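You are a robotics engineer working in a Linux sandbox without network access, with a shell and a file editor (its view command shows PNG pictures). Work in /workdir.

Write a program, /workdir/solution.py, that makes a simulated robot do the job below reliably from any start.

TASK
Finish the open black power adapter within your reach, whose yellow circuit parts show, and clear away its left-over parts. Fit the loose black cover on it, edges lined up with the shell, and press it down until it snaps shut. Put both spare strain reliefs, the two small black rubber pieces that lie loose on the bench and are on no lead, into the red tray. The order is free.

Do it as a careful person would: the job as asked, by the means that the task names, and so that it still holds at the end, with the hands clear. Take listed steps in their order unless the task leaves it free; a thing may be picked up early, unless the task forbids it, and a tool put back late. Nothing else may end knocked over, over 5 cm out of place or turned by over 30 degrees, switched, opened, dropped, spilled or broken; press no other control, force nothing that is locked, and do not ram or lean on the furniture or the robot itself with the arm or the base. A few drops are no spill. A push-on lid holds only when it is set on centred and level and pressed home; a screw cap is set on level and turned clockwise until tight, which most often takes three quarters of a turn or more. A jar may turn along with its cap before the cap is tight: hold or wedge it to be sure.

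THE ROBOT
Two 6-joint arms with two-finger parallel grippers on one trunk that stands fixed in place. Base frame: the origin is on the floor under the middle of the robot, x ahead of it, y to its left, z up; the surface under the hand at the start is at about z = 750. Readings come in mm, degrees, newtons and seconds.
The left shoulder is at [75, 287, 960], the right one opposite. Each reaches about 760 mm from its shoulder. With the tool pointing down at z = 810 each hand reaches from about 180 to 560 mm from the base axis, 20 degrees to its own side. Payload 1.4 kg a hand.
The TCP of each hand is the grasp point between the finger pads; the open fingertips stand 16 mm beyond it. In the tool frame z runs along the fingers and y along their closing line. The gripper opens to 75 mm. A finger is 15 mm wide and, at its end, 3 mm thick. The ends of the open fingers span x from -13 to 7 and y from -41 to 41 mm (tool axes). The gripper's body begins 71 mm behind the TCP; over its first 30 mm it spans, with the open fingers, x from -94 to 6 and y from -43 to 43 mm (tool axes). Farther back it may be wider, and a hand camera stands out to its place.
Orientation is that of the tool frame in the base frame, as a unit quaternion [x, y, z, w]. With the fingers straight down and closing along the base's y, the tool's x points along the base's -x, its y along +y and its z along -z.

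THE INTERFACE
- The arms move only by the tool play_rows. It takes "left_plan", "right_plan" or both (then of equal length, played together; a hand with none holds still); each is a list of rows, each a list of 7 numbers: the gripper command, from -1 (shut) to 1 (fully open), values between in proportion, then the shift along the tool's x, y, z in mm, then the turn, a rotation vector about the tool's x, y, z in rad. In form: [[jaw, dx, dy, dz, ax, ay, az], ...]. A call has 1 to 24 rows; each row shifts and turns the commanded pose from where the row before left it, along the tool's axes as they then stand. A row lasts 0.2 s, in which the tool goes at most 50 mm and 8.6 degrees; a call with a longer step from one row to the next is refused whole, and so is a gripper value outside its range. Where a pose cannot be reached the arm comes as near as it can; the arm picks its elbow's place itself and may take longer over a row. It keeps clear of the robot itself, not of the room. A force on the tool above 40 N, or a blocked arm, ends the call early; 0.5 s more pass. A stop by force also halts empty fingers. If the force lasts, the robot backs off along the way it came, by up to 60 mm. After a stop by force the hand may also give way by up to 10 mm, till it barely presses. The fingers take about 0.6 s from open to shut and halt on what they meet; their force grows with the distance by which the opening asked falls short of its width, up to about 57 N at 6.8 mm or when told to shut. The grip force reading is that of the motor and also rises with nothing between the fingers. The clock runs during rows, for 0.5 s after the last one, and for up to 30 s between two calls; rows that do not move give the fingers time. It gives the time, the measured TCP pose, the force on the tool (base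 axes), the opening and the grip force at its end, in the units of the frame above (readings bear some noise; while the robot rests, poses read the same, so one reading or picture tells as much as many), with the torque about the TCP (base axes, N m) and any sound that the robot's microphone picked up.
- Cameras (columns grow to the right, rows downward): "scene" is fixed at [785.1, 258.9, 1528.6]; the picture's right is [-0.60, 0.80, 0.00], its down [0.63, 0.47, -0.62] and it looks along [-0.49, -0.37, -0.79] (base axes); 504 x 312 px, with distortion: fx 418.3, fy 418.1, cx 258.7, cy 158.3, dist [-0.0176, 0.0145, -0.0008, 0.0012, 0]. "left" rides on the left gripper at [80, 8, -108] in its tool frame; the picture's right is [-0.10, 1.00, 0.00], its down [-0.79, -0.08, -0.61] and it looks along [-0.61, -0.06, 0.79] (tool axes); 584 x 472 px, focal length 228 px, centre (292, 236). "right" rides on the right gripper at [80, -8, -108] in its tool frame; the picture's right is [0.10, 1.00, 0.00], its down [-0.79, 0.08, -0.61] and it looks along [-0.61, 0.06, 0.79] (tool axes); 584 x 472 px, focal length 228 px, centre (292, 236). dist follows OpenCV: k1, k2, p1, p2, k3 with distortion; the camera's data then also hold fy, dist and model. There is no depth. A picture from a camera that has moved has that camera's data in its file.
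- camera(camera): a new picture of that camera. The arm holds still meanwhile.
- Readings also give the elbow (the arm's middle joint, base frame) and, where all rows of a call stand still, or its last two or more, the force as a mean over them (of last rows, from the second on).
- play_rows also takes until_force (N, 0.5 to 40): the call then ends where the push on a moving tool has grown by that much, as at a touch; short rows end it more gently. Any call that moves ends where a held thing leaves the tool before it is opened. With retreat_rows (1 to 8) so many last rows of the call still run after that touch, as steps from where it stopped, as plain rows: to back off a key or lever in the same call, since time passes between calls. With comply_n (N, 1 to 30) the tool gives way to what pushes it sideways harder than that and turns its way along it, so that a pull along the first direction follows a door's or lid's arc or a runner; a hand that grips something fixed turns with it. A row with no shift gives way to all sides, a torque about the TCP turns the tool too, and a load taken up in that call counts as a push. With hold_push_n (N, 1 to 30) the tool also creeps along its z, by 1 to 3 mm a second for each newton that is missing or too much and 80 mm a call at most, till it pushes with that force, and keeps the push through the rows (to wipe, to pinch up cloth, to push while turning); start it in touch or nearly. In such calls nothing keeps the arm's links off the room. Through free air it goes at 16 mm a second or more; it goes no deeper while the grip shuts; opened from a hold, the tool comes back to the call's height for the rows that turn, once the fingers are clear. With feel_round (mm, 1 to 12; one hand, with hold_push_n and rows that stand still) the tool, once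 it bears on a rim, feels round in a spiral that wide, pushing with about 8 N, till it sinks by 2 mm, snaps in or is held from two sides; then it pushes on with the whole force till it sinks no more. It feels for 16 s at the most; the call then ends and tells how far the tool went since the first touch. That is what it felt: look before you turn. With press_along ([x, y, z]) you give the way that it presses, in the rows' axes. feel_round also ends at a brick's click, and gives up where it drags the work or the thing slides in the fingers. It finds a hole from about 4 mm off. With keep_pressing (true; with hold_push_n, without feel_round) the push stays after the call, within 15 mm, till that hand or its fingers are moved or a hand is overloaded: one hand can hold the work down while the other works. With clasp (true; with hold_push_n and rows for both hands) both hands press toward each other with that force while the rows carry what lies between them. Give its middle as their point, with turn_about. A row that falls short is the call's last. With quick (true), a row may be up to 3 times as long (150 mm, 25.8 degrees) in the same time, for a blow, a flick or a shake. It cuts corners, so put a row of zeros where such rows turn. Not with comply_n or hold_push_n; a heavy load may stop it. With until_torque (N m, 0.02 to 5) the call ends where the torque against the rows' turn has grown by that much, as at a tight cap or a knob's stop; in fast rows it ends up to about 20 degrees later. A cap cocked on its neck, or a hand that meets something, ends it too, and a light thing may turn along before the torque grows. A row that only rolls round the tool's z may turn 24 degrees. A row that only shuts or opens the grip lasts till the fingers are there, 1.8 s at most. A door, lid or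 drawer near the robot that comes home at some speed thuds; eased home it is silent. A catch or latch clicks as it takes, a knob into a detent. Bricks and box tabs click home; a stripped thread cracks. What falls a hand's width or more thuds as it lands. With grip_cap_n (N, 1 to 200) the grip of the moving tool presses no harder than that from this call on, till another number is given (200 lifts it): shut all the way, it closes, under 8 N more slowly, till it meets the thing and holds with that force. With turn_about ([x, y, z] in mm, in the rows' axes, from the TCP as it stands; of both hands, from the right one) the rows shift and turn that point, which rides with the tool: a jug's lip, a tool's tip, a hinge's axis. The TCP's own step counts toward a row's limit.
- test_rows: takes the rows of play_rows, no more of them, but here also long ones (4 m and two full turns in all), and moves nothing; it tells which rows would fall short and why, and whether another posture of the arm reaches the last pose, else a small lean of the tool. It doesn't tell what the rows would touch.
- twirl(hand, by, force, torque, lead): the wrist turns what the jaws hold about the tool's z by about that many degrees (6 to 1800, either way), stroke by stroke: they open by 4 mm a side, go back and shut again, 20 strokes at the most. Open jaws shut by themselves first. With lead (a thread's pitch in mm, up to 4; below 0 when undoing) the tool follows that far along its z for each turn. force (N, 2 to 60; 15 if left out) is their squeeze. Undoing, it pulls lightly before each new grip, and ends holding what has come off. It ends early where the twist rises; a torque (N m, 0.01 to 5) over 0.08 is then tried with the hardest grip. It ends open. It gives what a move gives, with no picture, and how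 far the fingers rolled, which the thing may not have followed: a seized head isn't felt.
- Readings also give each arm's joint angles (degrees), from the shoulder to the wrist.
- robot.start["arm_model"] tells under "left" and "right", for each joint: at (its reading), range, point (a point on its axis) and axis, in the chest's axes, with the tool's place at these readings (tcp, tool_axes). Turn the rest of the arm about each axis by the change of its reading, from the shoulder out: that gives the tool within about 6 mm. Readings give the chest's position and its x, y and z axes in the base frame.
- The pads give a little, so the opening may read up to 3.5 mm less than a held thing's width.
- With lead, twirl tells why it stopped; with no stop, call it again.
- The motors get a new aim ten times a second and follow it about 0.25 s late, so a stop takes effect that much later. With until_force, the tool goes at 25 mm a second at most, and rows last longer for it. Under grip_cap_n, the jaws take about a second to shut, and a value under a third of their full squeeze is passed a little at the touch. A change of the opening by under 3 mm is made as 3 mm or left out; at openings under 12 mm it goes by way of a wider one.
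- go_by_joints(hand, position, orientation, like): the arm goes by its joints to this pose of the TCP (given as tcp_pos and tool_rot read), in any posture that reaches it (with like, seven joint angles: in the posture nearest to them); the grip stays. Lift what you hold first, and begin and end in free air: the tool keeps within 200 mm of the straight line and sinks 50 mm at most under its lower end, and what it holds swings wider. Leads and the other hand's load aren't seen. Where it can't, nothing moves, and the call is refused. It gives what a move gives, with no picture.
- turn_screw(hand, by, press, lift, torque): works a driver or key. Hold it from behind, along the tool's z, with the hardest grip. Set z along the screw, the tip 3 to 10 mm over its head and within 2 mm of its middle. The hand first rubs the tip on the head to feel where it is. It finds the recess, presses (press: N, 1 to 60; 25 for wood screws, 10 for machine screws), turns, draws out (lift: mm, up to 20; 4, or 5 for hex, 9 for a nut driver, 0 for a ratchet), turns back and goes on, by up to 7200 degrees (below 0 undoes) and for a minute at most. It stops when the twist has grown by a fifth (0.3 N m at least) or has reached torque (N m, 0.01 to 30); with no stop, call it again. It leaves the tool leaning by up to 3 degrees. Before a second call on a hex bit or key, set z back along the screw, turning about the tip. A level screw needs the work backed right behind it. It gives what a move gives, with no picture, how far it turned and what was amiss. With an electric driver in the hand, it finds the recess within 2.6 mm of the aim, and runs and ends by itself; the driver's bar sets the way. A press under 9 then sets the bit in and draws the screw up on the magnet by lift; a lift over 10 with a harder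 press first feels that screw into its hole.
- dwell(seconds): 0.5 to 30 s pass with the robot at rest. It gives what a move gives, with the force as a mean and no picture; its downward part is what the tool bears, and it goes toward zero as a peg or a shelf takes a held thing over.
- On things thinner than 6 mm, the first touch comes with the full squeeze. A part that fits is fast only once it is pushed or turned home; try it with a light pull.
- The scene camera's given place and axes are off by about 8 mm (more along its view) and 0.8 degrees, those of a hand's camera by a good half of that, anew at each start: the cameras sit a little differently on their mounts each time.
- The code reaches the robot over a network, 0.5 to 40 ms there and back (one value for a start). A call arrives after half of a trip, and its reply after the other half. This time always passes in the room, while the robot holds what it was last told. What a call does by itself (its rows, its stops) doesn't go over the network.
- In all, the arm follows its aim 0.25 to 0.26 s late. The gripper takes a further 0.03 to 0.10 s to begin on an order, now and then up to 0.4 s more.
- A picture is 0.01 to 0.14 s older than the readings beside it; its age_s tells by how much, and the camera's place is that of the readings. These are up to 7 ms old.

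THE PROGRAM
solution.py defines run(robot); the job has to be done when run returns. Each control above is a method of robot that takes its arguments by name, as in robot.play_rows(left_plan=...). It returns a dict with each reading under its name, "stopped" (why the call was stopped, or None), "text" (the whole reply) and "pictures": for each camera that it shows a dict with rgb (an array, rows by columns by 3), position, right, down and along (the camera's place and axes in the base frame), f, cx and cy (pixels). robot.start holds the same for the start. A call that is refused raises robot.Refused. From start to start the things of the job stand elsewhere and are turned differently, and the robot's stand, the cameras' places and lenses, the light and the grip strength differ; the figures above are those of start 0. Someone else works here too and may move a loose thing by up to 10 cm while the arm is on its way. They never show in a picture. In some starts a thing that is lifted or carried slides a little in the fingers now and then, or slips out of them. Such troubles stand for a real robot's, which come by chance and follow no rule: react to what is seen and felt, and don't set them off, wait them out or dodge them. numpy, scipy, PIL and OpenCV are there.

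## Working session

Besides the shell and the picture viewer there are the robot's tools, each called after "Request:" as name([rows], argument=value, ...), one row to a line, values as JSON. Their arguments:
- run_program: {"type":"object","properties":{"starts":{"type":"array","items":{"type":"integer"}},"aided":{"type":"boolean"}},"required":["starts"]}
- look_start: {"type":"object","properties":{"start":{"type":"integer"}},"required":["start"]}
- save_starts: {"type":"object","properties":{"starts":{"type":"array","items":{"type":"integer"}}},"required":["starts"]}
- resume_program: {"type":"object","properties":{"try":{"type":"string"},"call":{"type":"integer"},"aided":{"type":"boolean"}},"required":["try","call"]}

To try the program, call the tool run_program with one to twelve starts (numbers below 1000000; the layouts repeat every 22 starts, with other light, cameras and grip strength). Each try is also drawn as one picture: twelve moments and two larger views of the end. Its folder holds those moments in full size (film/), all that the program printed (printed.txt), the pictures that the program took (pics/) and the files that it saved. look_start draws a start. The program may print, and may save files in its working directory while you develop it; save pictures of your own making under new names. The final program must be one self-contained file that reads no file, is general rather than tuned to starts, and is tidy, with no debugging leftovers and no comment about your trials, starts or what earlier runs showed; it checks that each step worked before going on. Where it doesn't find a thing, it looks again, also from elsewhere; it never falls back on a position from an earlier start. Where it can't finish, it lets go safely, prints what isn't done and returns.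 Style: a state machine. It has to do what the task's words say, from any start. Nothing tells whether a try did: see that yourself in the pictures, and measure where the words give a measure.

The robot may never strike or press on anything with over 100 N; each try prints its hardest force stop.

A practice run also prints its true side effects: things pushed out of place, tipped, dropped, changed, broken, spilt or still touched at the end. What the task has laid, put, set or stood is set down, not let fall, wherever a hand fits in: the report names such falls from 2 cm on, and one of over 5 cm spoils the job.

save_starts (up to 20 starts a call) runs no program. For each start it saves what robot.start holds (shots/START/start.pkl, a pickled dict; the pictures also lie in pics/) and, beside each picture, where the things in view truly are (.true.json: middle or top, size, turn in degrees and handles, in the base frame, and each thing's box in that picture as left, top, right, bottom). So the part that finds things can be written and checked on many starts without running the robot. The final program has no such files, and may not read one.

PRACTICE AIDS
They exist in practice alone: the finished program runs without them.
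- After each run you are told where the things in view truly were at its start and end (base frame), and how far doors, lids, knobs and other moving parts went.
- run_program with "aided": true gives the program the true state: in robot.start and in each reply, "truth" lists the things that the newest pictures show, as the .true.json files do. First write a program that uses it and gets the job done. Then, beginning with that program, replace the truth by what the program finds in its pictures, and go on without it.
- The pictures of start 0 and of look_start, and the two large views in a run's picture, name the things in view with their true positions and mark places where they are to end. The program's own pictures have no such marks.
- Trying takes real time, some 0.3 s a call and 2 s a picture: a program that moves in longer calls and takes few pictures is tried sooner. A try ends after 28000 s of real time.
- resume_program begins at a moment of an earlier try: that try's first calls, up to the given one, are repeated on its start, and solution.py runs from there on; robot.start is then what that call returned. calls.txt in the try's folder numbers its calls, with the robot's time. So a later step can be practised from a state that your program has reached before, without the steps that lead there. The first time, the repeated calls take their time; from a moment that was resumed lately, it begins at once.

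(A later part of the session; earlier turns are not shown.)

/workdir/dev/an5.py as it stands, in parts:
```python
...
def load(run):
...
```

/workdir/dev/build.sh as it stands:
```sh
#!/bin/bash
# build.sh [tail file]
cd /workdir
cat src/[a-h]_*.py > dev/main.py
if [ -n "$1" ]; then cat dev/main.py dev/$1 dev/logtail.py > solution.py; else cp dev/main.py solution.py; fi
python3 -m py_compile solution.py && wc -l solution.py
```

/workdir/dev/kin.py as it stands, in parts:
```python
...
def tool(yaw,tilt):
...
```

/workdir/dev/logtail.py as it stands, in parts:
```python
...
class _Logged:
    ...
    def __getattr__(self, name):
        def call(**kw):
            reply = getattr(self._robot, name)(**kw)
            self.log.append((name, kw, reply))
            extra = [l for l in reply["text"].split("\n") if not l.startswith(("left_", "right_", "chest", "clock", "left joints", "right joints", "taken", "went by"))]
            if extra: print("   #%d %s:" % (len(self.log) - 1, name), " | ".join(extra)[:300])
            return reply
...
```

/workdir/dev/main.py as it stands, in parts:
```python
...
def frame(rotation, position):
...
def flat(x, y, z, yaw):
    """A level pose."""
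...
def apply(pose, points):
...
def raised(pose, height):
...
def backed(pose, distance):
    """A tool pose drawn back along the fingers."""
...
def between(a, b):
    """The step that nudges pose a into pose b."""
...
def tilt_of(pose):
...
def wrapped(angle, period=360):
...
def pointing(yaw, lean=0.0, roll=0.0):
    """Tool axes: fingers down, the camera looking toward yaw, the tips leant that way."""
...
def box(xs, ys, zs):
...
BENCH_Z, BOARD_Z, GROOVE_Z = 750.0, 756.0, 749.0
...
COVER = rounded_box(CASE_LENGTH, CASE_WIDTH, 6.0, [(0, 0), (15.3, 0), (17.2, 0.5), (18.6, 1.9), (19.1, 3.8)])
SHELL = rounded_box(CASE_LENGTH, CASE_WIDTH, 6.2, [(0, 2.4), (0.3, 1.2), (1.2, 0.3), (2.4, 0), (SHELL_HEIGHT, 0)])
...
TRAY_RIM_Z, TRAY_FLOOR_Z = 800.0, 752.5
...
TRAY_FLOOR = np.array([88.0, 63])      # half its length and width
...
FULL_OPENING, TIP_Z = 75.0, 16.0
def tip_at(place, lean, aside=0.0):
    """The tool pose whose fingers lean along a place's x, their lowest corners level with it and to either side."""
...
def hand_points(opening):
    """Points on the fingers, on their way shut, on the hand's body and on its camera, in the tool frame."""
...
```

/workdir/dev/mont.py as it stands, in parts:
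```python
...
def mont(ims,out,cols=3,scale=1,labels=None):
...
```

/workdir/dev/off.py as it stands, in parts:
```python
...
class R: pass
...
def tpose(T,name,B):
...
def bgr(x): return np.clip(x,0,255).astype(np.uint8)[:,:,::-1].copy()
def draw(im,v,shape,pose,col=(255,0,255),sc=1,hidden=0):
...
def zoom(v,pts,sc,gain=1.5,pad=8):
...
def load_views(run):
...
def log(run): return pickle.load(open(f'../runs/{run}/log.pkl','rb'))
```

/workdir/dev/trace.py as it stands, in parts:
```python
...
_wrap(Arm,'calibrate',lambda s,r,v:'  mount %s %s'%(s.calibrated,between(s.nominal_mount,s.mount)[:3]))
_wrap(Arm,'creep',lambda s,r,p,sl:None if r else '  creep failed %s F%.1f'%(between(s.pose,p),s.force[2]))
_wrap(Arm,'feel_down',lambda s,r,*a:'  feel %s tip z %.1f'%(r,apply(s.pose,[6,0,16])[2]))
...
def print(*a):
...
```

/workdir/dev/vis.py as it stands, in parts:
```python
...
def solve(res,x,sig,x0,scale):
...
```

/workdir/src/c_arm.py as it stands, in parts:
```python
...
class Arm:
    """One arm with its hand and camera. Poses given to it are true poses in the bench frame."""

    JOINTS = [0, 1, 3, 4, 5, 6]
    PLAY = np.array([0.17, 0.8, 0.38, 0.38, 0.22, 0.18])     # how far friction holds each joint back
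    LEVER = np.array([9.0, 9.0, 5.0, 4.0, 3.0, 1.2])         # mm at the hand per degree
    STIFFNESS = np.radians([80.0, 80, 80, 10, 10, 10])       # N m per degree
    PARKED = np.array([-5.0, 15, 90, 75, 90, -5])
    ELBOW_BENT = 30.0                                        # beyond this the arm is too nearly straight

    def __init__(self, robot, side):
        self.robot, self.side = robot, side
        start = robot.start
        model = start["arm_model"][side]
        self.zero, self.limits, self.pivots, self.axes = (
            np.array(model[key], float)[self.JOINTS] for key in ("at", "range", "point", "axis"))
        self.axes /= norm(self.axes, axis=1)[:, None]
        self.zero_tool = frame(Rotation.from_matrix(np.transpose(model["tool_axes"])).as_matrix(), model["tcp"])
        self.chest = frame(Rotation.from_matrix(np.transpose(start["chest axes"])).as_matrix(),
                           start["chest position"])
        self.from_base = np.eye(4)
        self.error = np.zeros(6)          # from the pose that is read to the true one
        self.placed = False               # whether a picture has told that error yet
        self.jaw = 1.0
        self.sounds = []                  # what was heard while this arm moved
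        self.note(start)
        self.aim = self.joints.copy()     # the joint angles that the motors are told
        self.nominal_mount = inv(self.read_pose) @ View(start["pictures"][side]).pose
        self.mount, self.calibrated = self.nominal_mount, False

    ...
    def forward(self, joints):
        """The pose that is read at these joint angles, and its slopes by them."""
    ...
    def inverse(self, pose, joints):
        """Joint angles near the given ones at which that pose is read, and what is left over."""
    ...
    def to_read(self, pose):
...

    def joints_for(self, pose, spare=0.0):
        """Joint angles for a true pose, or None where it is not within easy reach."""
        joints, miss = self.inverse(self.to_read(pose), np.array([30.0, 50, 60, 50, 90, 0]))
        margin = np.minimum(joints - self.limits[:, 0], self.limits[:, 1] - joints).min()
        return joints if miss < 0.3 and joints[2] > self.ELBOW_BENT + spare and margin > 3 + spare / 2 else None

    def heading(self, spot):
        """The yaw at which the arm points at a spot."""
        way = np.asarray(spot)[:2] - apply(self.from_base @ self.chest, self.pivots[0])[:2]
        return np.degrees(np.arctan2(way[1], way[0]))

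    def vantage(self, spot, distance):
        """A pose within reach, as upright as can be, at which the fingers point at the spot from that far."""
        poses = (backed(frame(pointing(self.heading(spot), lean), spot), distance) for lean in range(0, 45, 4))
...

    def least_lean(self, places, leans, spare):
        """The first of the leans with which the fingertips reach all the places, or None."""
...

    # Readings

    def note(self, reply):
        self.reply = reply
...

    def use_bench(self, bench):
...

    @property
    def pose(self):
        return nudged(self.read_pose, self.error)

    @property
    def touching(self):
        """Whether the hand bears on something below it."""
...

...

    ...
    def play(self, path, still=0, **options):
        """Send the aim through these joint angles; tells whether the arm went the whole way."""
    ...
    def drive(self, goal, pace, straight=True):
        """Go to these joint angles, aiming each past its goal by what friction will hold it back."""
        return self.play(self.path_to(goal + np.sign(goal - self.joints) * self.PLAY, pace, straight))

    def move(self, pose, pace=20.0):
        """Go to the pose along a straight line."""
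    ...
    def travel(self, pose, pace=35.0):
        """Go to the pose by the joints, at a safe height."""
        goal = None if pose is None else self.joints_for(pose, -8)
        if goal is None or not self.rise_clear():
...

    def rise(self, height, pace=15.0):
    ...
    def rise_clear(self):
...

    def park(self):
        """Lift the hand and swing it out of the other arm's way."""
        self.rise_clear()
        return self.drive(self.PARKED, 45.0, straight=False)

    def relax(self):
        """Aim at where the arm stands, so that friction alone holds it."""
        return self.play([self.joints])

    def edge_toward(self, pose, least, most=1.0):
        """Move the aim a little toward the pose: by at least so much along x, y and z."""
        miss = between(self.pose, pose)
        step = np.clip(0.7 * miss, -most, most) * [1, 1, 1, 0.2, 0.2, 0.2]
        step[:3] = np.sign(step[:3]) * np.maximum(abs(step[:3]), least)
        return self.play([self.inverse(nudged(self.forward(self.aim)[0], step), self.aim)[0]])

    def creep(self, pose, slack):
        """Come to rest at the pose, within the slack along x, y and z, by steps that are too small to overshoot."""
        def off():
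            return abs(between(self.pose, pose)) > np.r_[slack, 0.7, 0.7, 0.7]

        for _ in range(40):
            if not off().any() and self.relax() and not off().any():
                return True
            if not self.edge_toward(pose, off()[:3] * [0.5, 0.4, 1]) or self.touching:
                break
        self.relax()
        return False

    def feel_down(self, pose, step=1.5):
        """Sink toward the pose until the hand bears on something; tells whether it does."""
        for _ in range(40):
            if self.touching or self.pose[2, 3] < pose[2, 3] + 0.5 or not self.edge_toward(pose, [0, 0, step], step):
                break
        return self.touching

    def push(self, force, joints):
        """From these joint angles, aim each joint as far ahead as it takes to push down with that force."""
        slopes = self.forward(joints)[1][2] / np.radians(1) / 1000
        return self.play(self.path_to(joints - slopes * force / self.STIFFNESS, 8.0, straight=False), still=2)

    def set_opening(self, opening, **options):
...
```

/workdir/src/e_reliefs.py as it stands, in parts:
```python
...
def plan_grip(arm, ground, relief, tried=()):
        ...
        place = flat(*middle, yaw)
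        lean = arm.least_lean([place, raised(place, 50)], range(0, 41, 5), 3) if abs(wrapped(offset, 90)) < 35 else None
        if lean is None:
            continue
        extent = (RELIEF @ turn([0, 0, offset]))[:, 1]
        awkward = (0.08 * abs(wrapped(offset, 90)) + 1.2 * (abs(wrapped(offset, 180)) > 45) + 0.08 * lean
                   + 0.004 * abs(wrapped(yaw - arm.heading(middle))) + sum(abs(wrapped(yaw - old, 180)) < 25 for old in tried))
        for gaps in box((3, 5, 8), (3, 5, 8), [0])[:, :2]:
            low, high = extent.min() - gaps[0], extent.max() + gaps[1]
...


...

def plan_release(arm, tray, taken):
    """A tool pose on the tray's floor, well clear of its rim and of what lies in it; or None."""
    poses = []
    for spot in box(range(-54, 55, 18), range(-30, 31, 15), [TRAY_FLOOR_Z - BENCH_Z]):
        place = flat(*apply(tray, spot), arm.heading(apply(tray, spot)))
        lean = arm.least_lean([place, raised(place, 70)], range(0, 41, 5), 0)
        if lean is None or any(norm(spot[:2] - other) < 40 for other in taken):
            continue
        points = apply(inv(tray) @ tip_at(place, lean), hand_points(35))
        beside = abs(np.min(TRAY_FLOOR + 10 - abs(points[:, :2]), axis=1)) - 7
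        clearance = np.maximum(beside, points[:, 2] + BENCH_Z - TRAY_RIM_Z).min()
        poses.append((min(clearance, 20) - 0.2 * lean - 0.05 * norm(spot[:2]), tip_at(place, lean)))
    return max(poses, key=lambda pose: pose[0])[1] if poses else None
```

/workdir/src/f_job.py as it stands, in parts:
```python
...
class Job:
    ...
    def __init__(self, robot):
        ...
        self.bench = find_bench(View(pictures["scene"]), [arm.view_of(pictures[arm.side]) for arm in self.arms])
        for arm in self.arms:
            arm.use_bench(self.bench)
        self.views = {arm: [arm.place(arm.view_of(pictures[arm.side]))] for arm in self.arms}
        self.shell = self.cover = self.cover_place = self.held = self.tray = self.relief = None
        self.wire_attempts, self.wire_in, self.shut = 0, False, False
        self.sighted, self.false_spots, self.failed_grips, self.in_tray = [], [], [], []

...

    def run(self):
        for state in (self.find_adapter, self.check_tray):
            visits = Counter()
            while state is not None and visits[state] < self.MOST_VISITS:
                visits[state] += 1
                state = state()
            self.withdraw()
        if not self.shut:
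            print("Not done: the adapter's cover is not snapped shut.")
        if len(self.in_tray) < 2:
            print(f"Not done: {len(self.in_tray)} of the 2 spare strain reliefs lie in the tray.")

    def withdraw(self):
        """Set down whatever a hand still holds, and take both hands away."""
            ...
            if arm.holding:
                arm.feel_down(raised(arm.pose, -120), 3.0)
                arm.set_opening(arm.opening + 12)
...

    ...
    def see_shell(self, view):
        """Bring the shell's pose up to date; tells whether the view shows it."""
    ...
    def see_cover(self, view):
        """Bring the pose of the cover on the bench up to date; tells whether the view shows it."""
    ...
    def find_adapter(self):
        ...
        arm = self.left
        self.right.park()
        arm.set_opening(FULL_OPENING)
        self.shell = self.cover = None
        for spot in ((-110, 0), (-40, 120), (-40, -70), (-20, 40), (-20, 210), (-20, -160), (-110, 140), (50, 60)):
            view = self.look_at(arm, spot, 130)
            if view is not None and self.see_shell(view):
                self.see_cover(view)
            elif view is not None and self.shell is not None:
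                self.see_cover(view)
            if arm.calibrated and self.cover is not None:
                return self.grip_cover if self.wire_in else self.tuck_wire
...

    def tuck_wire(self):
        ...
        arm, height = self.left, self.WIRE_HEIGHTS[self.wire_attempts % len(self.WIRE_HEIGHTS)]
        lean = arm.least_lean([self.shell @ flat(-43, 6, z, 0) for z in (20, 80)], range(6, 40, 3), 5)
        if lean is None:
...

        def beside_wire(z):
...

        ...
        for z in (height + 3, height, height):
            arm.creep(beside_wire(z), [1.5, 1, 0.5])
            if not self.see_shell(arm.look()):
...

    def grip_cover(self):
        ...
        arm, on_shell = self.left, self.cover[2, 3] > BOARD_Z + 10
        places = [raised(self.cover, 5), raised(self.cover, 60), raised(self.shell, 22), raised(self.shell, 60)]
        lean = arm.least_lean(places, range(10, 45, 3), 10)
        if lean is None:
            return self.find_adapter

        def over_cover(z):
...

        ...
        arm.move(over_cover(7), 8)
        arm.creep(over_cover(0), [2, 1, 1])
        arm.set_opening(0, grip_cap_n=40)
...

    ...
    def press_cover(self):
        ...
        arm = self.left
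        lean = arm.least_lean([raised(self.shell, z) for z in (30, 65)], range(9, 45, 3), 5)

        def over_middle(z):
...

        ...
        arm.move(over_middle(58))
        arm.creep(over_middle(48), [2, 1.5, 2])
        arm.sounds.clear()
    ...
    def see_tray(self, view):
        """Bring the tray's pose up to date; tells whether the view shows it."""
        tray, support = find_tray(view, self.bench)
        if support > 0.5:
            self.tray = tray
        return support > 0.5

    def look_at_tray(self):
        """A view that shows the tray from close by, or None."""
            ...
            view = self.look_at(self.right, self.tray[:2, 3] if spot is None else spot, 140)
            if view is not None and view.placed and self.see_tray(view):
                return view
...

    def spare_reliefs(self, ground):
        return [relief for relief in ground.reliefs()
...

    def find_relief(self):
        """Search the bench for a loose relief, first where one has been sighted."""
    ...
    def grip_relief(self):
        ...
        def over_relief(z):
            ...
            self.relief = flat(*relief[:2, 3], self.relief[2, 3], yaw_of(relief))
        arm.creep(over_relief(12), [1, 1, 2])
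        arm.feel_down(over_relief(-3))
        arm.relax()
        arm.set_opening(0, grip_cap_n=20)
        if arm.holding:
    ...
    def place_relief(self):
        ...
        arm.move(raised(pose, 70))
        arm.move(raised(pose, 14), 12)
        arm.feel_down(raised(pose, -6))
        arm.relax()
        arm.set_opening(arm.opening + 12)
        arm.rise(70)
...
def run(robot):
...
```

```bash
cd /workdir; python3 - <<'E'
p='src/c_arm.py'; s=open(p).read()
def rep(a,b,cnt=1):
    global s
    assert s.count(a)>=1,a
    s=s.replace(a,b)
def cut(a,b,new):
    global s
    i=s.index(a); j=s.index(b,i); s=s[:i]+new+s[j:]
cut('    PLAY = np','\n    def __init__','''    FRICTION = np.array([0.2, 1.15, 0.6, 0.55, 0.25, 0.4])   # how far the aim leads each joint before it slips
    LEVER = np.array([9.0, 9.0, 5.0, 4.0, 3.0, 1.2])         # mm at the hand per degree
    STIFFNESS = np.radians([80.0, 80, 80, 10, 10, 10])       # N m per degree
    PARKED = np.array([-5.0, 15, 90, 75, 90, -5])
    LEAST_BEND, GOOD_BEND = 38.0, 65.0                       # of the elbow: the straighter the arm, the more it jerks
''')
cut('    def joints_for','    def heading','''    def joints_for(self, pose):
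        """Joint angles for a true pose, or None where it is out of reach."""
        joints, miss = self.inverse(self.to_read(pose), np.array([30.0, 50, 60, 50, 90, 0]))
        margin = np.minimum(joints - self.limits[:, 0], self.limits[:, 1] - joints).min()
        return joints if miss < 0.3 and joints[2] > self.LEAST_BEND - 8 and margin > 3 else None

    def bend(self, pose):
        joints = self.joints_for(pose)
        return 0.0 if joints is None else joints[2]

''')
cut('    def vantage','    # Readings','''    def easiest(self, leans, poses_at):
        """The first lean at whose poses the elbow is well bent, else the best one; None if all are out of reach."""
        bends = {}
        for lean in leans:
            bends[lean] = min(map(self.bend, poses_at(lean)))
            if bends[lean] > self.GOOD_BEND:
                break
        lean = max(bends, key=bends.get)
        return lean if bends[lean] > self.LEAST_BEND else None

    def lean_for(self, places, leans):
        """The easiest lean with which the fingertips reach all the places, or None."""
        return self.easiest(leans, lambda lean: [tip_at(place, lean) for place in places])

    def vantage(self, spot, distance):
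        """A pose at which the fingers point at the spot from that far, or None."""
        def pose_at(lean):
            return backed(frame(pointing(self.heading(spot), lean), spot), distance)

        lean = self.easiest(range(0, 41, 4), lambda lean: [pose_at(lean)])
        return None if lean is None else pose_at(lean)

''')
cut('    @property\n    def touching','    @property\n    def holding','''    @property
    def strain(self):
        """How far the aim leads each joint, as a share of what its friction bears."""
        return (self.aim - self.joints) / self.FRICTION

''')
rep('np.sign(goal - self.joints) * self.PLAY','0.7 * np.sign(goal - self.joints) * self.FRICTION')
rep('self.joints_for(pose, -8)','self.joints_for(pose)')
cut('    def park','    def push','''    def park(self):
        """Lift the hand and swing it out of the other arm's way."""
        self.rise_clear()
        return self.drive(self.PARKED, 45.0, straight=False)

    def anchor(self):
        """Give the motors their present aim anew, outright: rows only ever shift it."""
        pose = inv(self.from_base) @ self.forward(self.aim)[0]
        self.note(self.robot.go_by_joints(hand=self.side, position=pose[:3, 3].tolist(),
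                                          orientation=Rotation.from_matrix(pose[:3, :3]).as_quat().tolist(),
                                          like=np.insert(self.aim, 2, 0).tolist()))

    def relax(self):
        """Aim at where the arm stands, so that friction alone holds it."""
        return self.play([self.joints])

    def edge_toward(self, pose, slack, spare_shoulder):
        """Wind up a little the aim of each joint that has to move. The shoulder slips in the longest jerks."""
        slopes, miss = self.forward(self.joints)[1] / slack[:, None], between(self.pose, pose) / slack
        for shoulder in (1e4, 0.1) if spare_shoulder else (0.1,):
            wanted = np.linalg.solve(slopes.T @ slopes + np.diag([0.1, shoulder, 0.1, 0.1, 0.1, 0.1]), slopes.T @ miss)
            if abs(miss - slopes @ wanted).max() < 0.7:
                break
        way, wanted = np.sign(wanted), abs(wanted) / self.FRICTION
        wound = way * (np.maximum(way * self.strain, 0.4) + np.minimum(0.7 * wanted, 0.3))
        return self.play([self.joints + self.FRICTION * np.where(wanted > 0.15, wound, 0.5 * self.strain)])

    def creep(self, pose, slack, angle=0.8):
        """Come to rest at the pose, within the slack along x, y and z; back off upward from anything in the way."""
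        slack, strained = np.r_[slack, angle, angle, 0.75 * angle], 0
        for _ in range(40):
            if np.all(abs(between(self.pose, pose)) < slack):
                self.play([], still=1)
                if np.all(abs(between(self.pose, pose)) < 1.2 * slack):
                    return True
            elif not self.edge_toward(pose, slack, True):
                break
            strained = strained + 1 if abs(self.strain[1:4]).max() > 2.5 else 0
            if strained > 2:
                self.rise(6)
                break
        return False

    def feel_down(self, pose):
        """Sink toward the pose until the hand bears on something, and rest there; tells whether it does."""
        for _ in range(60):
            height = self.pose[2, 3] - pose[2, 3]
            if height < 0 or not self.edge_toward(raised(pose, height - 6), np.ones(6), False):
                break
            if self.force[2] > 5:
                return self.relax()
        self.relax()
        return False

''')
open(p,'w').write(s)

p='src/e_reliefs.py'; s=open(p).read()
rep('''        lean = arm.least_lean([place, raised(place, 50)], range(0, 41, 5), 3) if abs(wrapped(offset, 90)) < 35 else None
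''','''        lean = arm.lean_for([raised(place, 50)], range(0, 41, 5)) if abs(wrapped(offset, 90)) < 35 else None
''')
rep('''        awkward = (0.08 * abs(wrapped(offset, 90)) + 1.2 * (abs(wrapped(offset, 180)) > 45) + 0.08 * lean
                   + 0.004 * abs(wrapped(yaw - arm.heading(middle))) + sum(abs(wrapped(yaw - old, 180)) < 25 for old in tried))
''','''        awkward = (0.08 * abs(wrapped(offset, 90)) + 1.2 * (abs(wrapped(offset, 180)) > 45) + 0.04 * lean
                   + 0.06 * max(arm.GOOD_BEND - arm.bend(tip_at(place, lean)), 0)
                   + 0.004 * abs(wrapped(yaw - arm.heading(middle)))
                   + sum(abs(wrapped(yaw - old, 180)) < 25 for old in tried))
''')
cut('def plan_release','    return max(poses, key=lambda pose: pose[0])','''def plan_release(arm, tray, taken):
    """A tool pose on the tray's floor, well clear of its rim and of what lies in it; or None."""
    poses = []
    for spot in box(range(-54, 55, 18), range(-30, 31, 15), [TRAY_FLOOR_Z - BENCH_Z]):
        if any(norm(spot[:2] - other) < 35 for other in taken):
            continue
        for lean in range(0, 41, 8):
            pose = tip_at(flat(*apply(tray, spot), arm.heading(apply(tray, spot))), lean)
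            points = apply(inv(tray) @ pose, hand_points(35))
            beside = abs(np.min(TRAY_FLOOR + 10 - abs(points[:, :2]), axis=1)) - 7
            clearance = np.maximum(beside, points[:, 2] + BENCH_Z - TRAY_RIM_Z).min()
            bend = arm.bend(raised(pose, 75)) if clearance > 5 else 0
            if bend > arm.LEAST_BEND:
                poses.append((min(clearance, 20) + 0.5 * min(bend, arm.GOOD_BEND) - 0.1 * lean - 0.05 * norm(spot[:2]), pose))
''')
open(p,'w').write(s)

p='src/f_job.py'; s=open(p).read()
rep('''        for arm in self.arms:
            arm.use_bench(self.bench)
''','''        for arm in self.arms:
            arm.use_bench(self.bench)
''')
rep('''    def run(self):
        for state in (self.find_adapter, self.check_tray):
            visits = Counter()
            while state is not None and visits[state] < self.MOST_VISITS:
                visits[state] += 1
                state = state()
            self.withdraw()
''','''    def run(self):
        for state in (self.get_ready, self.find_adapter, self.check_tray):
            visits = Counter()
            try:
                while state is not None and visits[state] < self.MOST_VISITS:
                    visits[state] += 1
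                    state = state()
            except self.robot.Refused as refusal:
                print(f"The robot refused a call in {state.__name__}: {refusal}")
            self.withdraw()
''')
rep('''    def withdraw(self):''','''    def get_ready(self):
        for arm in self.arms:
            arm.park()
            arm.anchor()

    def withdraw(self):''')
rep('arm.feel_down(raised(arm.pose, -120), 3.0)','arm.feel_down(raised(arm.pose, -120))')
rep('''        self.right.park()
        arm.set_opening(FULL_OPENING)
        self.shell''','''        arm.set_opening(FULL_OPENING)
        self.shell''')
rep('''            if view is not None and self.see_shell(view):
                self.see_cover(view)
            elif view is not None and self.shell is not None:
                self.see_cover(view)
''','''            if view is not None and (self.see_shell(view) or self.shell is not None):
                self.see_cover(view)
''')
rep("lean = arm.least_lean([self.shell @ flat(-43, 6, z, 0) for z in (20, 80)], range(6, 40, 3), 5)","lean = arm.lean_for([self.shell @ flat(-43, 6, 20, 0)], range(6, 40, 3))")
rep('''        places = [raised(self.cover, 5), raised(self.cover, 60), raised(self.shell, 22), raised(self.shell, 60)]
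        lean = arm.least_lean(places, range(10, 45, 3), 10)
''','''        lean = arm.lean_for([raised(self.shell, 30)], range(10, 41, 3))
        if lean is not None and arm.bend(tip_at(raised(self.cover, 60), lean)) < arm.LEAST_BEND + 7:
            lean = arm.lean_for([raised(self.cover, 5)], range(lean, 41, 3))
''')
rep("lean = arm.least_lean([raised(self.shell, z) for z in (30, 65)], range(9, 45, 3), 5)","lean = arm.lean_for([raised(self.shell, 40)], range(9, 41, 3))")
rep('''        arm.feel_down(over_relief(-3))
        arm.relax()
''','''        arm.feel_down(over_relief(-4))
''')
rep('''        arm.move(raised(pose, 14), 12)
        arm.feel_down(raised(pose, -6))
        arm.relax()
''','''        arm.move(raised(pose, 20), 12)
        arm.feel_down(raised(pose, -15))
''')
rep("        return support > 0.5\n\n    def look_at_tray","        return support > 0.8\n\n    def look_at_tray")
rep("        if support > 0.5:\n            self.tray = tray","        if support > 0.8:\n            self.tray = tray")
rep("if view is not None and view.placed and self.see_tray(view):","if view is not None and self.see_tray(view):")
cut("    def spare_reliefs","    def find_relief","")
rep("self.sighted, self.false_spots, self.failed_grips, self.in_tray = [], [], [], []","self.sighted, self.failed_grips, self.in_tray = [], [], []")
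rep("arm.creep(over_relief(12), [1, 1, 2])","arm.creep(over_relief(12), [1, 1, 2.5], 1.5)")
rep("arm.creep(over_middle(48), [2, 1.5, 2])","arm.creep(over_middle(48), [2, 1.5, 2.5], 2)")
rep("arm.creep(beside_wire(z), [1.5, 1, 0.5])","arm.creep(beside_wire(z), [1.5, 1, 0.5 if z == height else 1.5], 1.2)")
rep("arm.creep(over_cover(0), [2, 1, 1])","arm.creep(over_cover(0), [2, 1, 1.2], 1.2)")
open(p,'w').write(s)
p='dev/trace.py'; s=open(p).read()
rep("lambda s,r,p,sl:None","lambda s,r,p,*a:None")
open(p,'w').write(s)
p='dev/logtail.py'; s=open(p).read()
rep('"taken", "went by"','"taken", "went by", "stops so far"')
open(p,'w').write(s)
E
dev/build.sh trace.py; cd dev; cat > t39.py <<'E'
from off import *
S=pickle.load(open('starts.pkl','rb'))
for s in (0,1,2,13,14,6):
    B,T,W=S[s]; r=R(); r.start=pickle.load(open(f'../shots/{s}/start.pkl','rb'))
    a=Arm(r,'right'); a.use_bench(B); t=tpose(T,'red reject tray',B)[0]; tray=flat(t[0],t[1],750,t[3]-90); t0=time.time()
    taken=[]; out=[]
    for k in range(2):
        p=plan_release(a,tray,taken)
        if p is None: out.append(None); break
        taken.append(apply(inv(tray)@p,[6,0,16])[:2]); out.append((taken[-1].round().tolist(),int(tilt_of(p)),int(a.bend(p)),int(a.bend(raised(p,75))),int(a.bend(raised(p,95)))))
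    v=a.vantage([*t[:2],756],140); print(s,out,v is not None and (int(tilt_of(v)),int(a.bend(v))),round(time.time()-t0,1))
E
python3 t39.py
```

```text
1549 solution.py
0 [([18.0, -0.0], 23, 75, 69, 66), ([54.0, -15.0], 15, 76, 69, 66)] (20, 68) 1.0
1 [([-36.0, 0.0], 31, 72, 67, 64), None] (27, 68) 1.1
2 [([36.0, -15.0], 31, 48, 38, 33), None] (36, 70) 1.8
13 [([36.0, -0.0], 31, 60, 54, 50), None] (31, 70) 1.8
14 [([36.0, -0.0], 31, 61, 54, 50), None] (31, 71) 1.8
6 [([36.0, 0.0], 23, 65, 58, 55), ([-0.0, -15.0], 31, 67, 61, 58)] (27, 75) 1.7
```

```bash
cd /workdir; cat > dev/ed.py <<'E'
class Ed:
    def __init__(s,p): s.p='/workdir/'+p; s.s=open(s.p).read()
    def rep(s,a,b):
        assert a in s.s,a
        s.s=s.s.replace(a,b); return s
    def cut(s,a,b,new):
        i=s.s.index(a); j=s.s.index(b,i) if b else len(s.s); s.s=s.s[:i]+new+s.s[j:]; return s
    def __enter__(s): return s
    def __exit__(s,t,*a):
        if t is None: open(s.p,'w').write(s.s)
E
cd dev; python3 - <<'E'
from ed import Ed
with Ed('src/e_reliefs.py') as e:
    e.cut('def plan_release',None,'''def plan_release(arm, tray, taken):
    """A tool pose on the tray's floor, well clear of its rim and of what lies in it; or None."""
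    poses, hand = [], hand_points(30)
    for spot in box(range(-60, 61, 15), range(-36, 37, 12), [TRAY_FLOOR_Z - BENCH_Z]):
        apart = min([40] + [norm(spot[:2] - other) for other in taken])
        for lean in range(0, 41, 8):
            pose = tip_at(flat(*apply(tray, spot), arm.heading(apply(tray, spot))), lean)
            points = apply(inv(tray) @ pose, hand)
            beside = abs(np.min(TRAY_FLOOR + 10 - abs(points[:, :2]), axis=1)) - 7
            clearance = min(np.maximum(beside, points[:, 2] + BENCH_Z - TRAY_RIM_Z).min(), 20)
            bend = min(arm.bend(raised(pose, 75)), arm.GOOD_BEND) if clearance > 3 and apart > 22 else 0
            if bend > arm.LEAST_BEND:
                poses.append((clearance + 0.5 * (bend + apart) - 0.1 * lean - 0.05 * norm(spot[:2]), pose))
    return max(poses, key=lambda pose: pose[0])[1] if poses else None
''')
E
./build.sh trace.py; python3 t39.py
```

```text
1547 solution.py
0 [([30.0, -0.0], 23, 79, 73, 71), ([-0.0, -12.0], 23, 70, 64, 61)] (20, 68) 2.0
1 [([-30.0, 0.0], 31, 70, 64, 61), ([-30.0, -24.0], 31, 64, 58, 55)] (27, 68) 2.2
2 [([30.0, -0.0], 39, 61, 56, 53), ([30.0, 36.0], 39, 50, 44, 40)] (36, 70) 2.8
13 [([45.0, -24.0], 31, 71, 65, 62), ([15.0, -12.0], 39, 72, 67, 65)] (31, 70) 2.9
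14 [([45.0, -24.0], 32, 71, 65, 63), ([15.0, -12.0], 39, 72, 68, 65)] (31, 71) 3.4
6 [([30.0, 0.0], 31, 79, 73, 71), ([15.0, 24.0], 31, 70, 64, 61)] (27, 75) 3.4
```

Request:
run_program(starts=[0,1], aided=true)

```text
start 0: the program ran to its end; ended at 552 s after 668 calls; force stops 0; side effects: none; picture: runs/041_start0/film.png
truly, at the start (base frame, mm): closed power adapter middle [489.0, 14.0, 772.0], turned -133.0 degrees; spare strain relief middle [321.0, 74.0, 754.0], turned -130.0 degrees; red reject tray middle [573.0, -148.0, 775.0], turned -135.0 degrees; spare strain relief middle [376.0, -85.0, 760.0], turned 163.0 degrees; white rag middle [220.0, -131.0, 762.0], its own corners [[306.0, -111.0, 760.0], [252.0, -137.0, 753.0], [191.0, -226.0, 758.0], [138.0, -41.0, 742.0]], 49% lying open; strain relief middle [435.0, 41.0, 773.0], turned -133.0 degrees; output lead middle [420.0, 99.0, 756.0]; white rag middle [366.0, -364.0, 764.0], its own corners [[446.0, -328.0, 755.0], [387.0, -353.0, 751.0], [265.0, -423.0, 753.0], [365.0, -242.0, 751.0]], 40% lying open; coiled lead middle [471.0, 180.0, 755.0], turned 47.0 degrees; plug lead middle [496.0, 226.0, 752.0]; adapter cover middle [559.0, 78.0, 765.0], turned -135.0 degrees; barrel plug middle [547.0, 260.0, 755.0], turned -135.0 degrees
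truly, at the end (base frame, mm): closed power adapter middle [482.0, 24.0, 772.0], turned -143.0 degrees; spare strain relief middle [321.0, 74.0, 754.0], turned -130.0 degrees; red reject tray middle [576.0, -152.0, 775.0], turned -137.0 degrees; spare strain relief middle [376.0, -85.0, 760.0], turned 163.0 degrees; adapter cover middle [483.0, 25.0, 786.0], turned -143.0 degrees; strain relief middle [435.0, 61.0, 774.0], turned -138.0 degrees; output lead middle [419.0, 110.0, 757.0]; coiled lead middle [471.0, 180.0, 755.0], turned 50.0 degrees; plug lead middle [495.0, 225.0, 752.0]; white rag middle [366.0, -364.0, 764.0], its own corners [[446.0, -328.0, 755.0], [387.0, -353.0, 751.0], [265.0, -423.0, 753.0], [365.0, -242.0, 751.0]], 40% lying open; barrel plug middle [547.0, 259.0, 755.0], turned -133.0 degrees; white rag middle [220.0, -131.0, 762.0], its own corners [[306.0, -111.0, 760.0], [252.0, -137.0, 753.0], [191.0, -226.0, 758.0], [138.0, -41.0, 742.0]], 49% lying open; aluminium profile middle [707.0, -240.0, 770.0], turned -133.0 degrees; yellow earth lead middle [959.0, -38.0, 880.0]
calls 668 pictures 84
Traceback (most recent call last):
  File "solution.py", line 1543, in run
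    _run(logged)
    ~~~~^^^^^^^^
  File "solution.py", line 1520, in run
    try: _run0(robot)
         ~~~~~^^^^^^^
  File "solution.py", line 1444, in run
    Job(robot).run()
    ~~~~~~~~~~~~~~^^
  File "solution.py", line 1108, in run
    self.withdraw()
    ~~~~~~~~~~~~~^^
  File "solution.py", line 1125, in withdraw
    arm.park()
    ~~~~~~~~^^
  File "solution.py", line 715, in park
    return self.drive(self.PARKED, 45.0, straight=False)
           ~~~~~~~~~~^^^^^^^^^^^^^^^^^^^^^^^^^^^^^^^^^^^
  File "solution.py", line 692, in drive
    return self.play(self.path_to(goal + 0.7 * np.sign(goal - self.joints) * self.FRICTION, pace, straight))
           ~~~~~~~~~^^^^^^^^^^^^^^^^^^^^^^^^^^^^^^^^^^^^^^^^^^^^^^^^^^^^^^^^^^^^^^^^^^^^^^^^^^^^^^^^^^^^^^^^
  File "solution.py", line 668, in play
    reply = self.robot.play_rows(**{self.side + "_plan": rows[first:first + 24]}, **options)
  File "solution.py", line 1533, in call
    reply = getattr(self._robot, name)(**kw)
Refused: row 1 steps farther than a row can; nothing moved

start 1: the program ran to its end; ended at 637 s after 744 calls; force stops 0; side effects: relief was pushed out of place; picture: runs/041_start1/film.png
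truly, at the start (base frame, mm): closed power adapter middle [524.0, -22.0, 772.0], turned -133.0 degrees; spare strain relief middle [417.0, -7.0, 754.0], turned -98.0 degrees; red reject tray middle [634.0, -153.0, 775.0], turned 42.0 degrees; spare strain relief middle [453.0, -84.0, 760.0], turned 22.0 degrees; white rag middle [256.0, -166.0, 762.0], its own corners [[341.0, -146.0, 760.0], [287.0, -172.0, 753.0], [226.0, -262.0, 758.0], [174.0, -76.0, 742.0]], 49% lying open; output lead middle [455.0, 64.0, 756.0]; strain relief middle [471.0, 6.0, 773.0], turned -133.0 degrees; coiled lead middle [506.0, 144.0, 755.0], turned 47.0 degrees; plug lead middle [531.0, 190.0, 752.0]; white rag middle [401.0, -399.0, 764.0], its own corners [[482.0, -363.0, 755.0], [422.0, -388.0, 751.0], [301.0, -458.0, 753.0], [400.0, -277.0, 751.0]], 40% lying open; adapter cover middle [594.0, 43.0, 765.0], turned -135.0 degrees; barrel plug middle [583.0, 224.0, 755.0], turned -135.0 degrees
truly, at the end (base frame, mm): closed power adapter middle [555.0, -43.0, 772.0], turned -146.0 degrees; spare strain relief middle [639.0, -180.0, 758.0], turned -78.0 degrees; red reject tray middle [654.0, -161.0, 775.0], turned 43.0 degrees; spare strain relief middle [607.0, -173.0, 758.0], turned -78.0 degrees; white rag middle [401.0, -399.0, 764.0], its own corners [[482.0, -363.0, 755.0], [422.0, -388.0, 751.0], [301.0, -458.0, 753.0], [400.0, -277.0, 751.0]], 40% lying open; white rag middle [256.0, -166.0, 762.0], its own corners [[341.0, -146.0, 760.0], [287.0, -172.0, 753.0], [226.0, -262.0, 758.0], [174.0, -76.0, 742.0]], 49% lying open; plug lead middle [524.0, 174.0, 752.0]; barrel plug middle [571.0, 214.0, 755.0], turned -133.0 degrees; coiled lead middle [505.0, 126.0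, 755.0], turned 56.0 degrees; output lead middle [475.0, 44.0, 766.0]; adapter cover middle [555.0, -43.0, 789.0], turned -146.0 degrees; output wire middle [516.0, -26.0, 774.0]; strain relief middle [505.0, -7.0, 777.0], turned 34.0 degrees; aluminium profile middle [743.0, -276.0, 770.0], turned -133.0 degrees
truly, parts that move: desk fan speed dial turns from 0 (shut) to 120 (open) degrees: 0 at the start, 0 to 0 on the way, 0 at the end; desk fan vanes turns from 0 (shut) to 180 (open) degrees: -0 at the start, -0 to -0 on the way, -0 at the end
Not done: the adapter's cover is not snapped shut.
calls 745 pictures 85
```

```bash
cd /workdir; cut -c1-170 runs/041_start0/trace.txt | head -90
```

```text
== find_adapter #6
  no cover #9
  mount True [-0.3 -0.9  0.3]
== tuck_wire #13
  shell (-15.6 -1.9 756.0 y2.1) tip [-44.9 -29.6  41.5] wire 1.42 [[-33, -25, 19], [-39, -28, 22]]
  shell (-15.5 -1.0 756.0 y2.1) tip [-43.9 -31.6  23.4] wire 1.72 [[-33, -25, 19], [-39, -28, 22]]
  shell (-15.5 -1.0 756.0 y2.1) tip [-42.4 -31.3  21.3] wire 1.74 [[-33, -25, 19], [-39, -28, 22]]
  shell (-15.5 -1.0 756.0 y2.1) tip [-42.4 -31.3  21.3] wire 1.79 [[-33, -25, 19], [-39, -28, 22]]
  shell (-15.5 -1.3 756.0 y1.9) tip [-42.4 -31.8  39.1] wire 0.06 [[-31, -15, 9], [-48, -16, 17]]
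== grip_cover #46
  grip 57.6
== seat_cover #71
  held True rel [-0.8 -0.8 44.3  0.3  0.8 -0.5] shell (-15.4 -1.1 756.0 y1.9)
  held True rel [ 0.1 -0.9 38.4  0.3 -0.8 -0. ] shell (-15.3 -0.1 756.0 y1.9)
  held True rel [  1.3  -1.4  27.   -0.3 -13.3  -0.3] shell (-15.3 1.3 756.0 y1.9)
  creep failed [-3.8  3.9  4.2 -0.9 10.7  0.7] F-1.9
  held False rel [  7.4  -4.   28.    0.6 -10.6  -0.4] shell (-15.3 1.3 756.0 y1.9)
  creep failed [-8.5  2.5 -5.2 -0.2  5.3  0.4] F-3.2
  held False rel [10.9 -2.9 33.6  0.2 -5.4 -0.3] shell (-15.3 1.3 756.0 y1.9)
  creep failed [-16.7   0.1  -7.6  -0.5   4.1   0.1] F-1.4
  held False rel [18.7 -0.6 33.3  0.6 -3.2 -0.4] shell (-15.3 1.3 756.0 y1.9)
  creep failed [-10.6   0.6 -10.3  -0.3   2.5  -0.2] F-2.7
  held False rel [10.7 -1.1 36.2  0.6 -4.   0.1] shell (-15.3 1.3 756.0 y1.9)
== seat_cover #185
  held False rel [ 0.9 -0.3 50.6  0.2  4.6  0.3] shell (-15.3 1.3 756.0 y1.9)
== lay_cover_aside #188
  feel True tip z 766.1
== find_adapter #196
== grip_cover #200
  grip 57.4
== seat_cover #215
  held True rel [-5.3 -1.6 43.2  0.1  0.8 -0.2] shell (-12.2 0.1 756.0 y1.3)
  held True rel [ 0.7 -1.  39.   0.2 -0.4 -0. ] shell (-12.2 0.9 756.0 y1.3)
  held True rel [  1.7  -1.3  26.2  -0.3 -10.7  -0.1] shell (-12.4 2.1 756.0 y1.3)
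  creep failed [-9.2  3.5  5.  -0.5 10.2  1. ] F-3.5
  held False rel [ 12.4  -3.8  23.5   0.1 -11.2  -0.6] shell (-12.4 2.1 756.0 y1.3)
  creep failed [-18.5  -4.2   0.6  -1.4   6.4  -0. ] F0.2
  held False rel [23.   4.  30.7  1.  -0.8 -0.1] shell (-12.4 2.1 756.0 y1.3)
  creep failed [ -9.2  -0.4 -13.4  -0.3   1.6   0.1] F-2.8
  held False rel [ 8.2  0.2 37.1  0.3  1.1 -0.2] shell (-12.4 2.1 756.0 y1.3)
  creep failed [-3.9 -0.6 -3.9 -0.2  1.   0. ] F3.3
  held False rel [ 5.7  0.3 33.1  0.5 -2.7 -0.4] shell (-12.4 2.1 756.0 y1.3)
== seat_cover #370
  held False rel [-0.4  0.4 44.  -0.1  3.7  0.1] shell (-12.4 2.1 756.0 y1.3)
== lay_cover_aside #373
  feel True tip z 758.6
== find_adapter #387
== grip_cover #391
  grip 57.4
== seat_cover #417
  held True rel [-3.4 -3.7 44.2 -0.1  0.3 -0.1] shell (-5.0 4.8 756.0 y-4.6)
  held True rel [ 1.2 -1.5 39.8  0.2 -0.3 -0.1] shell (-5.0 6.2 756.0 y-4.6)
  held False rel [ -3.3  -0.2  20.8   1.9 -24.9   0.3] shell (-5.0 6.2 756.0 y-4.6)
  creep failed [-21.7   3.3   9.7  -1.6  21.2   0.9] F4.0
  held False rel [ 41.    0.1   9.6   2.8 -21.   -0.1] shell (-5.0 6.2 756.0 y-4.6)
  creep failed [-33.9  -2.1  12.9  -2.2  15.5   0.5] F2.5
  held False rel [ 43.2   6.7  13.2   3.4 -16.1  -0.5] shell (-5.0 6.2 756.0 y-4.6)
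  creep failed [-30.2  -2.4  11.7  -3.1  15.6   0.5] F0.5
  held False rel [ 38.5   7.2  13.7   4.5 -15.3  -0.4] shell (-5.0 6.2 756.0 y-4.6)
  creep failed [-25.6  -1.4  13.9  -3.1  14.5   0.5] F-0.4
  held False rel [ 31.5   6.5  13.3   5.5 -28.2  -0.5] shell (-5.0 6.2 756.0 y-4.6)
== seat_cover #568
   #570 play_rows: stopped in row 11 (left hand): the arm was blocked; the commanded pose is now the measured one
  held False rel [ -1.   -3.   13.    5.3 -20.8  -1. ] shell (-5.0 6.2 756.0 y-4.6)
== lay_cover_aside #571
   #573 play_rows: stopped in row 14 (left hand): the arm was blocked; the commanded pose is now the measured one
   #574 play_rows: stopped in row 16 (left hand): the arm was blocked; the commanded pose is now the measured one
  feel True tip z 784.1
== find_adapter #581
  no shell #585
  no shell #587
  no shell #589
  no shell #591
  no shell #593
  no shell #595
  no shell #597
  no shell #599
== find_adapter #599
  no shell #602
  no shell #604
  no shell #606
  no shell #608
  no shell #610
  no shell #612
  no shell #614
  no shell #616
== find_adapter #616
  no shell #619
  no shell #621
  no shell #623
```

```bash
cd /workdir/dev; cat > t40.py <<'E'
from off import *
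run=sys.argv[1]; calls=list(map(int,sys.argv[2:])); L=log(run); ims=[];lab=[]
def truth(c):
    T={t['name']:t for t in L[c][2].get('truth',[])}
    a=T.get('closed power adapter'); k=T.get('adapter cover')
    return a and k and (apply(inv(flat(*a['centre'][:2],756,a['yaw']+90)),k['centre']),k['yaw']-a['yaw'],k['tilt'],a['centre'],a['yaw'],a['tilt'])
W=[v for v in load_views(run) if calls[0]<=v.call<=calls[1]]
for v in W[:6]:
    print(v.call,truth(v.call),'lean %.0f'%tilt_of(v.tool))
    im,sl=zoom(v,apply(v.shell,box((-60,55),(-38,38),(0,60))),3,1.6,2) if hasattr(v,'shell') else (bgr(v.rgb),np.s_[:,:])
    if hasattr(v,'held'): draw(im,v,COVER,v.tool@v.held,(0,255,0),3)
    if hasattr(v,'shell'): draw(im,v,SHELL,v.shell,(255,0,255),3)
    ims.append(im[sl]); lab.append(v.call)
mont(ims,'../view/m.png',3,1,lab)
E
python3 t40.py 041_start0 71 130; cut -c1-150 ../runs/041_start1/trace.txt | head -36
```

```text
71 (array([ 7.5, 94.5, 10. ]), -2.0, 0, [489.0, 14.0, 772.0], -133.0, 0) lean 29
74 (array([-0. , -1.4, 52. ]), 0.0, 0, [489.0, 14.0, 772.0], -133.0, 0) lean 29
89 (array([ 1.4, -1.5, 46. ]), 0.0, 1, [489.0, 14.0, 772.0], -133.0, 0) lean 30
103 (array([ 1.4, -1.5, 34. ]), 0.0, 0, [489.0, 14.0, 772.0], -133.0, 0) lean 29
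123 (array([ 7. , -1.7, 30. ]), 0.0, 3, [490.0, 13.0, 772.0], -133.0, 0) lean 27
== find_adapter #6
  no shell #9
  no shell #11
  mount True [-2.7 -2.   4.1]
== tuck_wire #13
  shell (-15.9 -53.3 756.0 y2.2) tip [-41.8 -29.4  42.2] wire 1.52 [[-33, -24, 19], [-40, -28, 22]]
  shell (-19.2 -55.0 756.0 y2.5) tip [-37.2 -29.1  22.9] wire 1.26 [[-33, -24, 19], [-40, -28, 22]]
  shell (-15.6 -54.4 756.0 y2.0) tip [-42.5 -31.9  22. ] wire 1.03 [[-33, -24, 19], [-40, -28, 22]]
  shell (-19.2 -54.2 756.0 y2.4) tip [-36.3 -31.   21. ] wire 1.07 [[-33, -24, 19], [-40, -28, 22]]
  shell (-19.0 -52.1 756.0 y2.2) tip [-40.5 -32.1  40.4] wire 0.26 [[-31, -14, 9], [-48, -16, 17]]
== grip_cover #52
  grip 57.6
== seat_cover #75
  held True rel [-1.8  4.  42.4 -0.1  1.   0.1] shell (-19.1 -55.0 756.0 y2.2)
  held True rel [ 1.3  0.2 39.2 -0.  -0.1  0. ] shell (-19.1 -55.3 756.0 y2.2)
  held True rel [ 1.1 -0.3 27.6  0.2 -2.1  0. ] shell (-19.4 -55.0 756.0 y2.2)
  held True rel [ 2.  -0.5 24.9  0.1 -6.5 -0.1] shell (-19.4 -54.4 756.0 y2.2)
  creep failed [-5.4 -2.2 -1.9 -0.4  1.9 -0.2] F0.0
  held False rel [  5.4   1.6  19.2  -0.1 -25.   -0. ] shell (-19.4 -54.4 756.0 y2.2)
  creep failed [-35.9  -1.2  15.4  -2.7  25.5   0.8] F3.3
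  held False rel [ 44.5   1.1  14.3   1.6 -18.2  -0.7] shell (-19.4 -54.4 756.0 y2.2)
  creep failed [-30.7  -4.9 -11.4  -2.1  11.6  -0.2] F0.6
  held False rel [31.1  4.2 34.2  2.  -5.6 -0.4] shell (-19.4 -54.4 756.0 y2.2)
== seat_cover #272
  held False rel [11.4 -1.9 52.2  0.1  6.1 -0.7] shell (-19.4 -54.4 756.0 y2.2)
== lay_cover_aside #275
  feel True tip z 763.2
== find_adapter #291
  no shell #295
== grip_cover #297
  grip 57.3
== seat_cover #309
  held True rel [ 1.6  4.6 42.6  0.3  0.2  0. ] shell (30.4 -48.8 756.0 y-0.1)
  held True rel [ 1.2 -0.1 37.   0.   0.1 -0.1] shell (30.4 -48.4 756.0 y-0.1)
  held True rel [-0.8 -0.7 28.1 -0.   0.1 -0.2] shell (30.1 -47.7 756.0 y-0.1)
  held True rel [ 0.5 -0.2 27.  -0.3 -0.4 -0. ] shell (30.1 -47.4 756.0 y-0.1)
```

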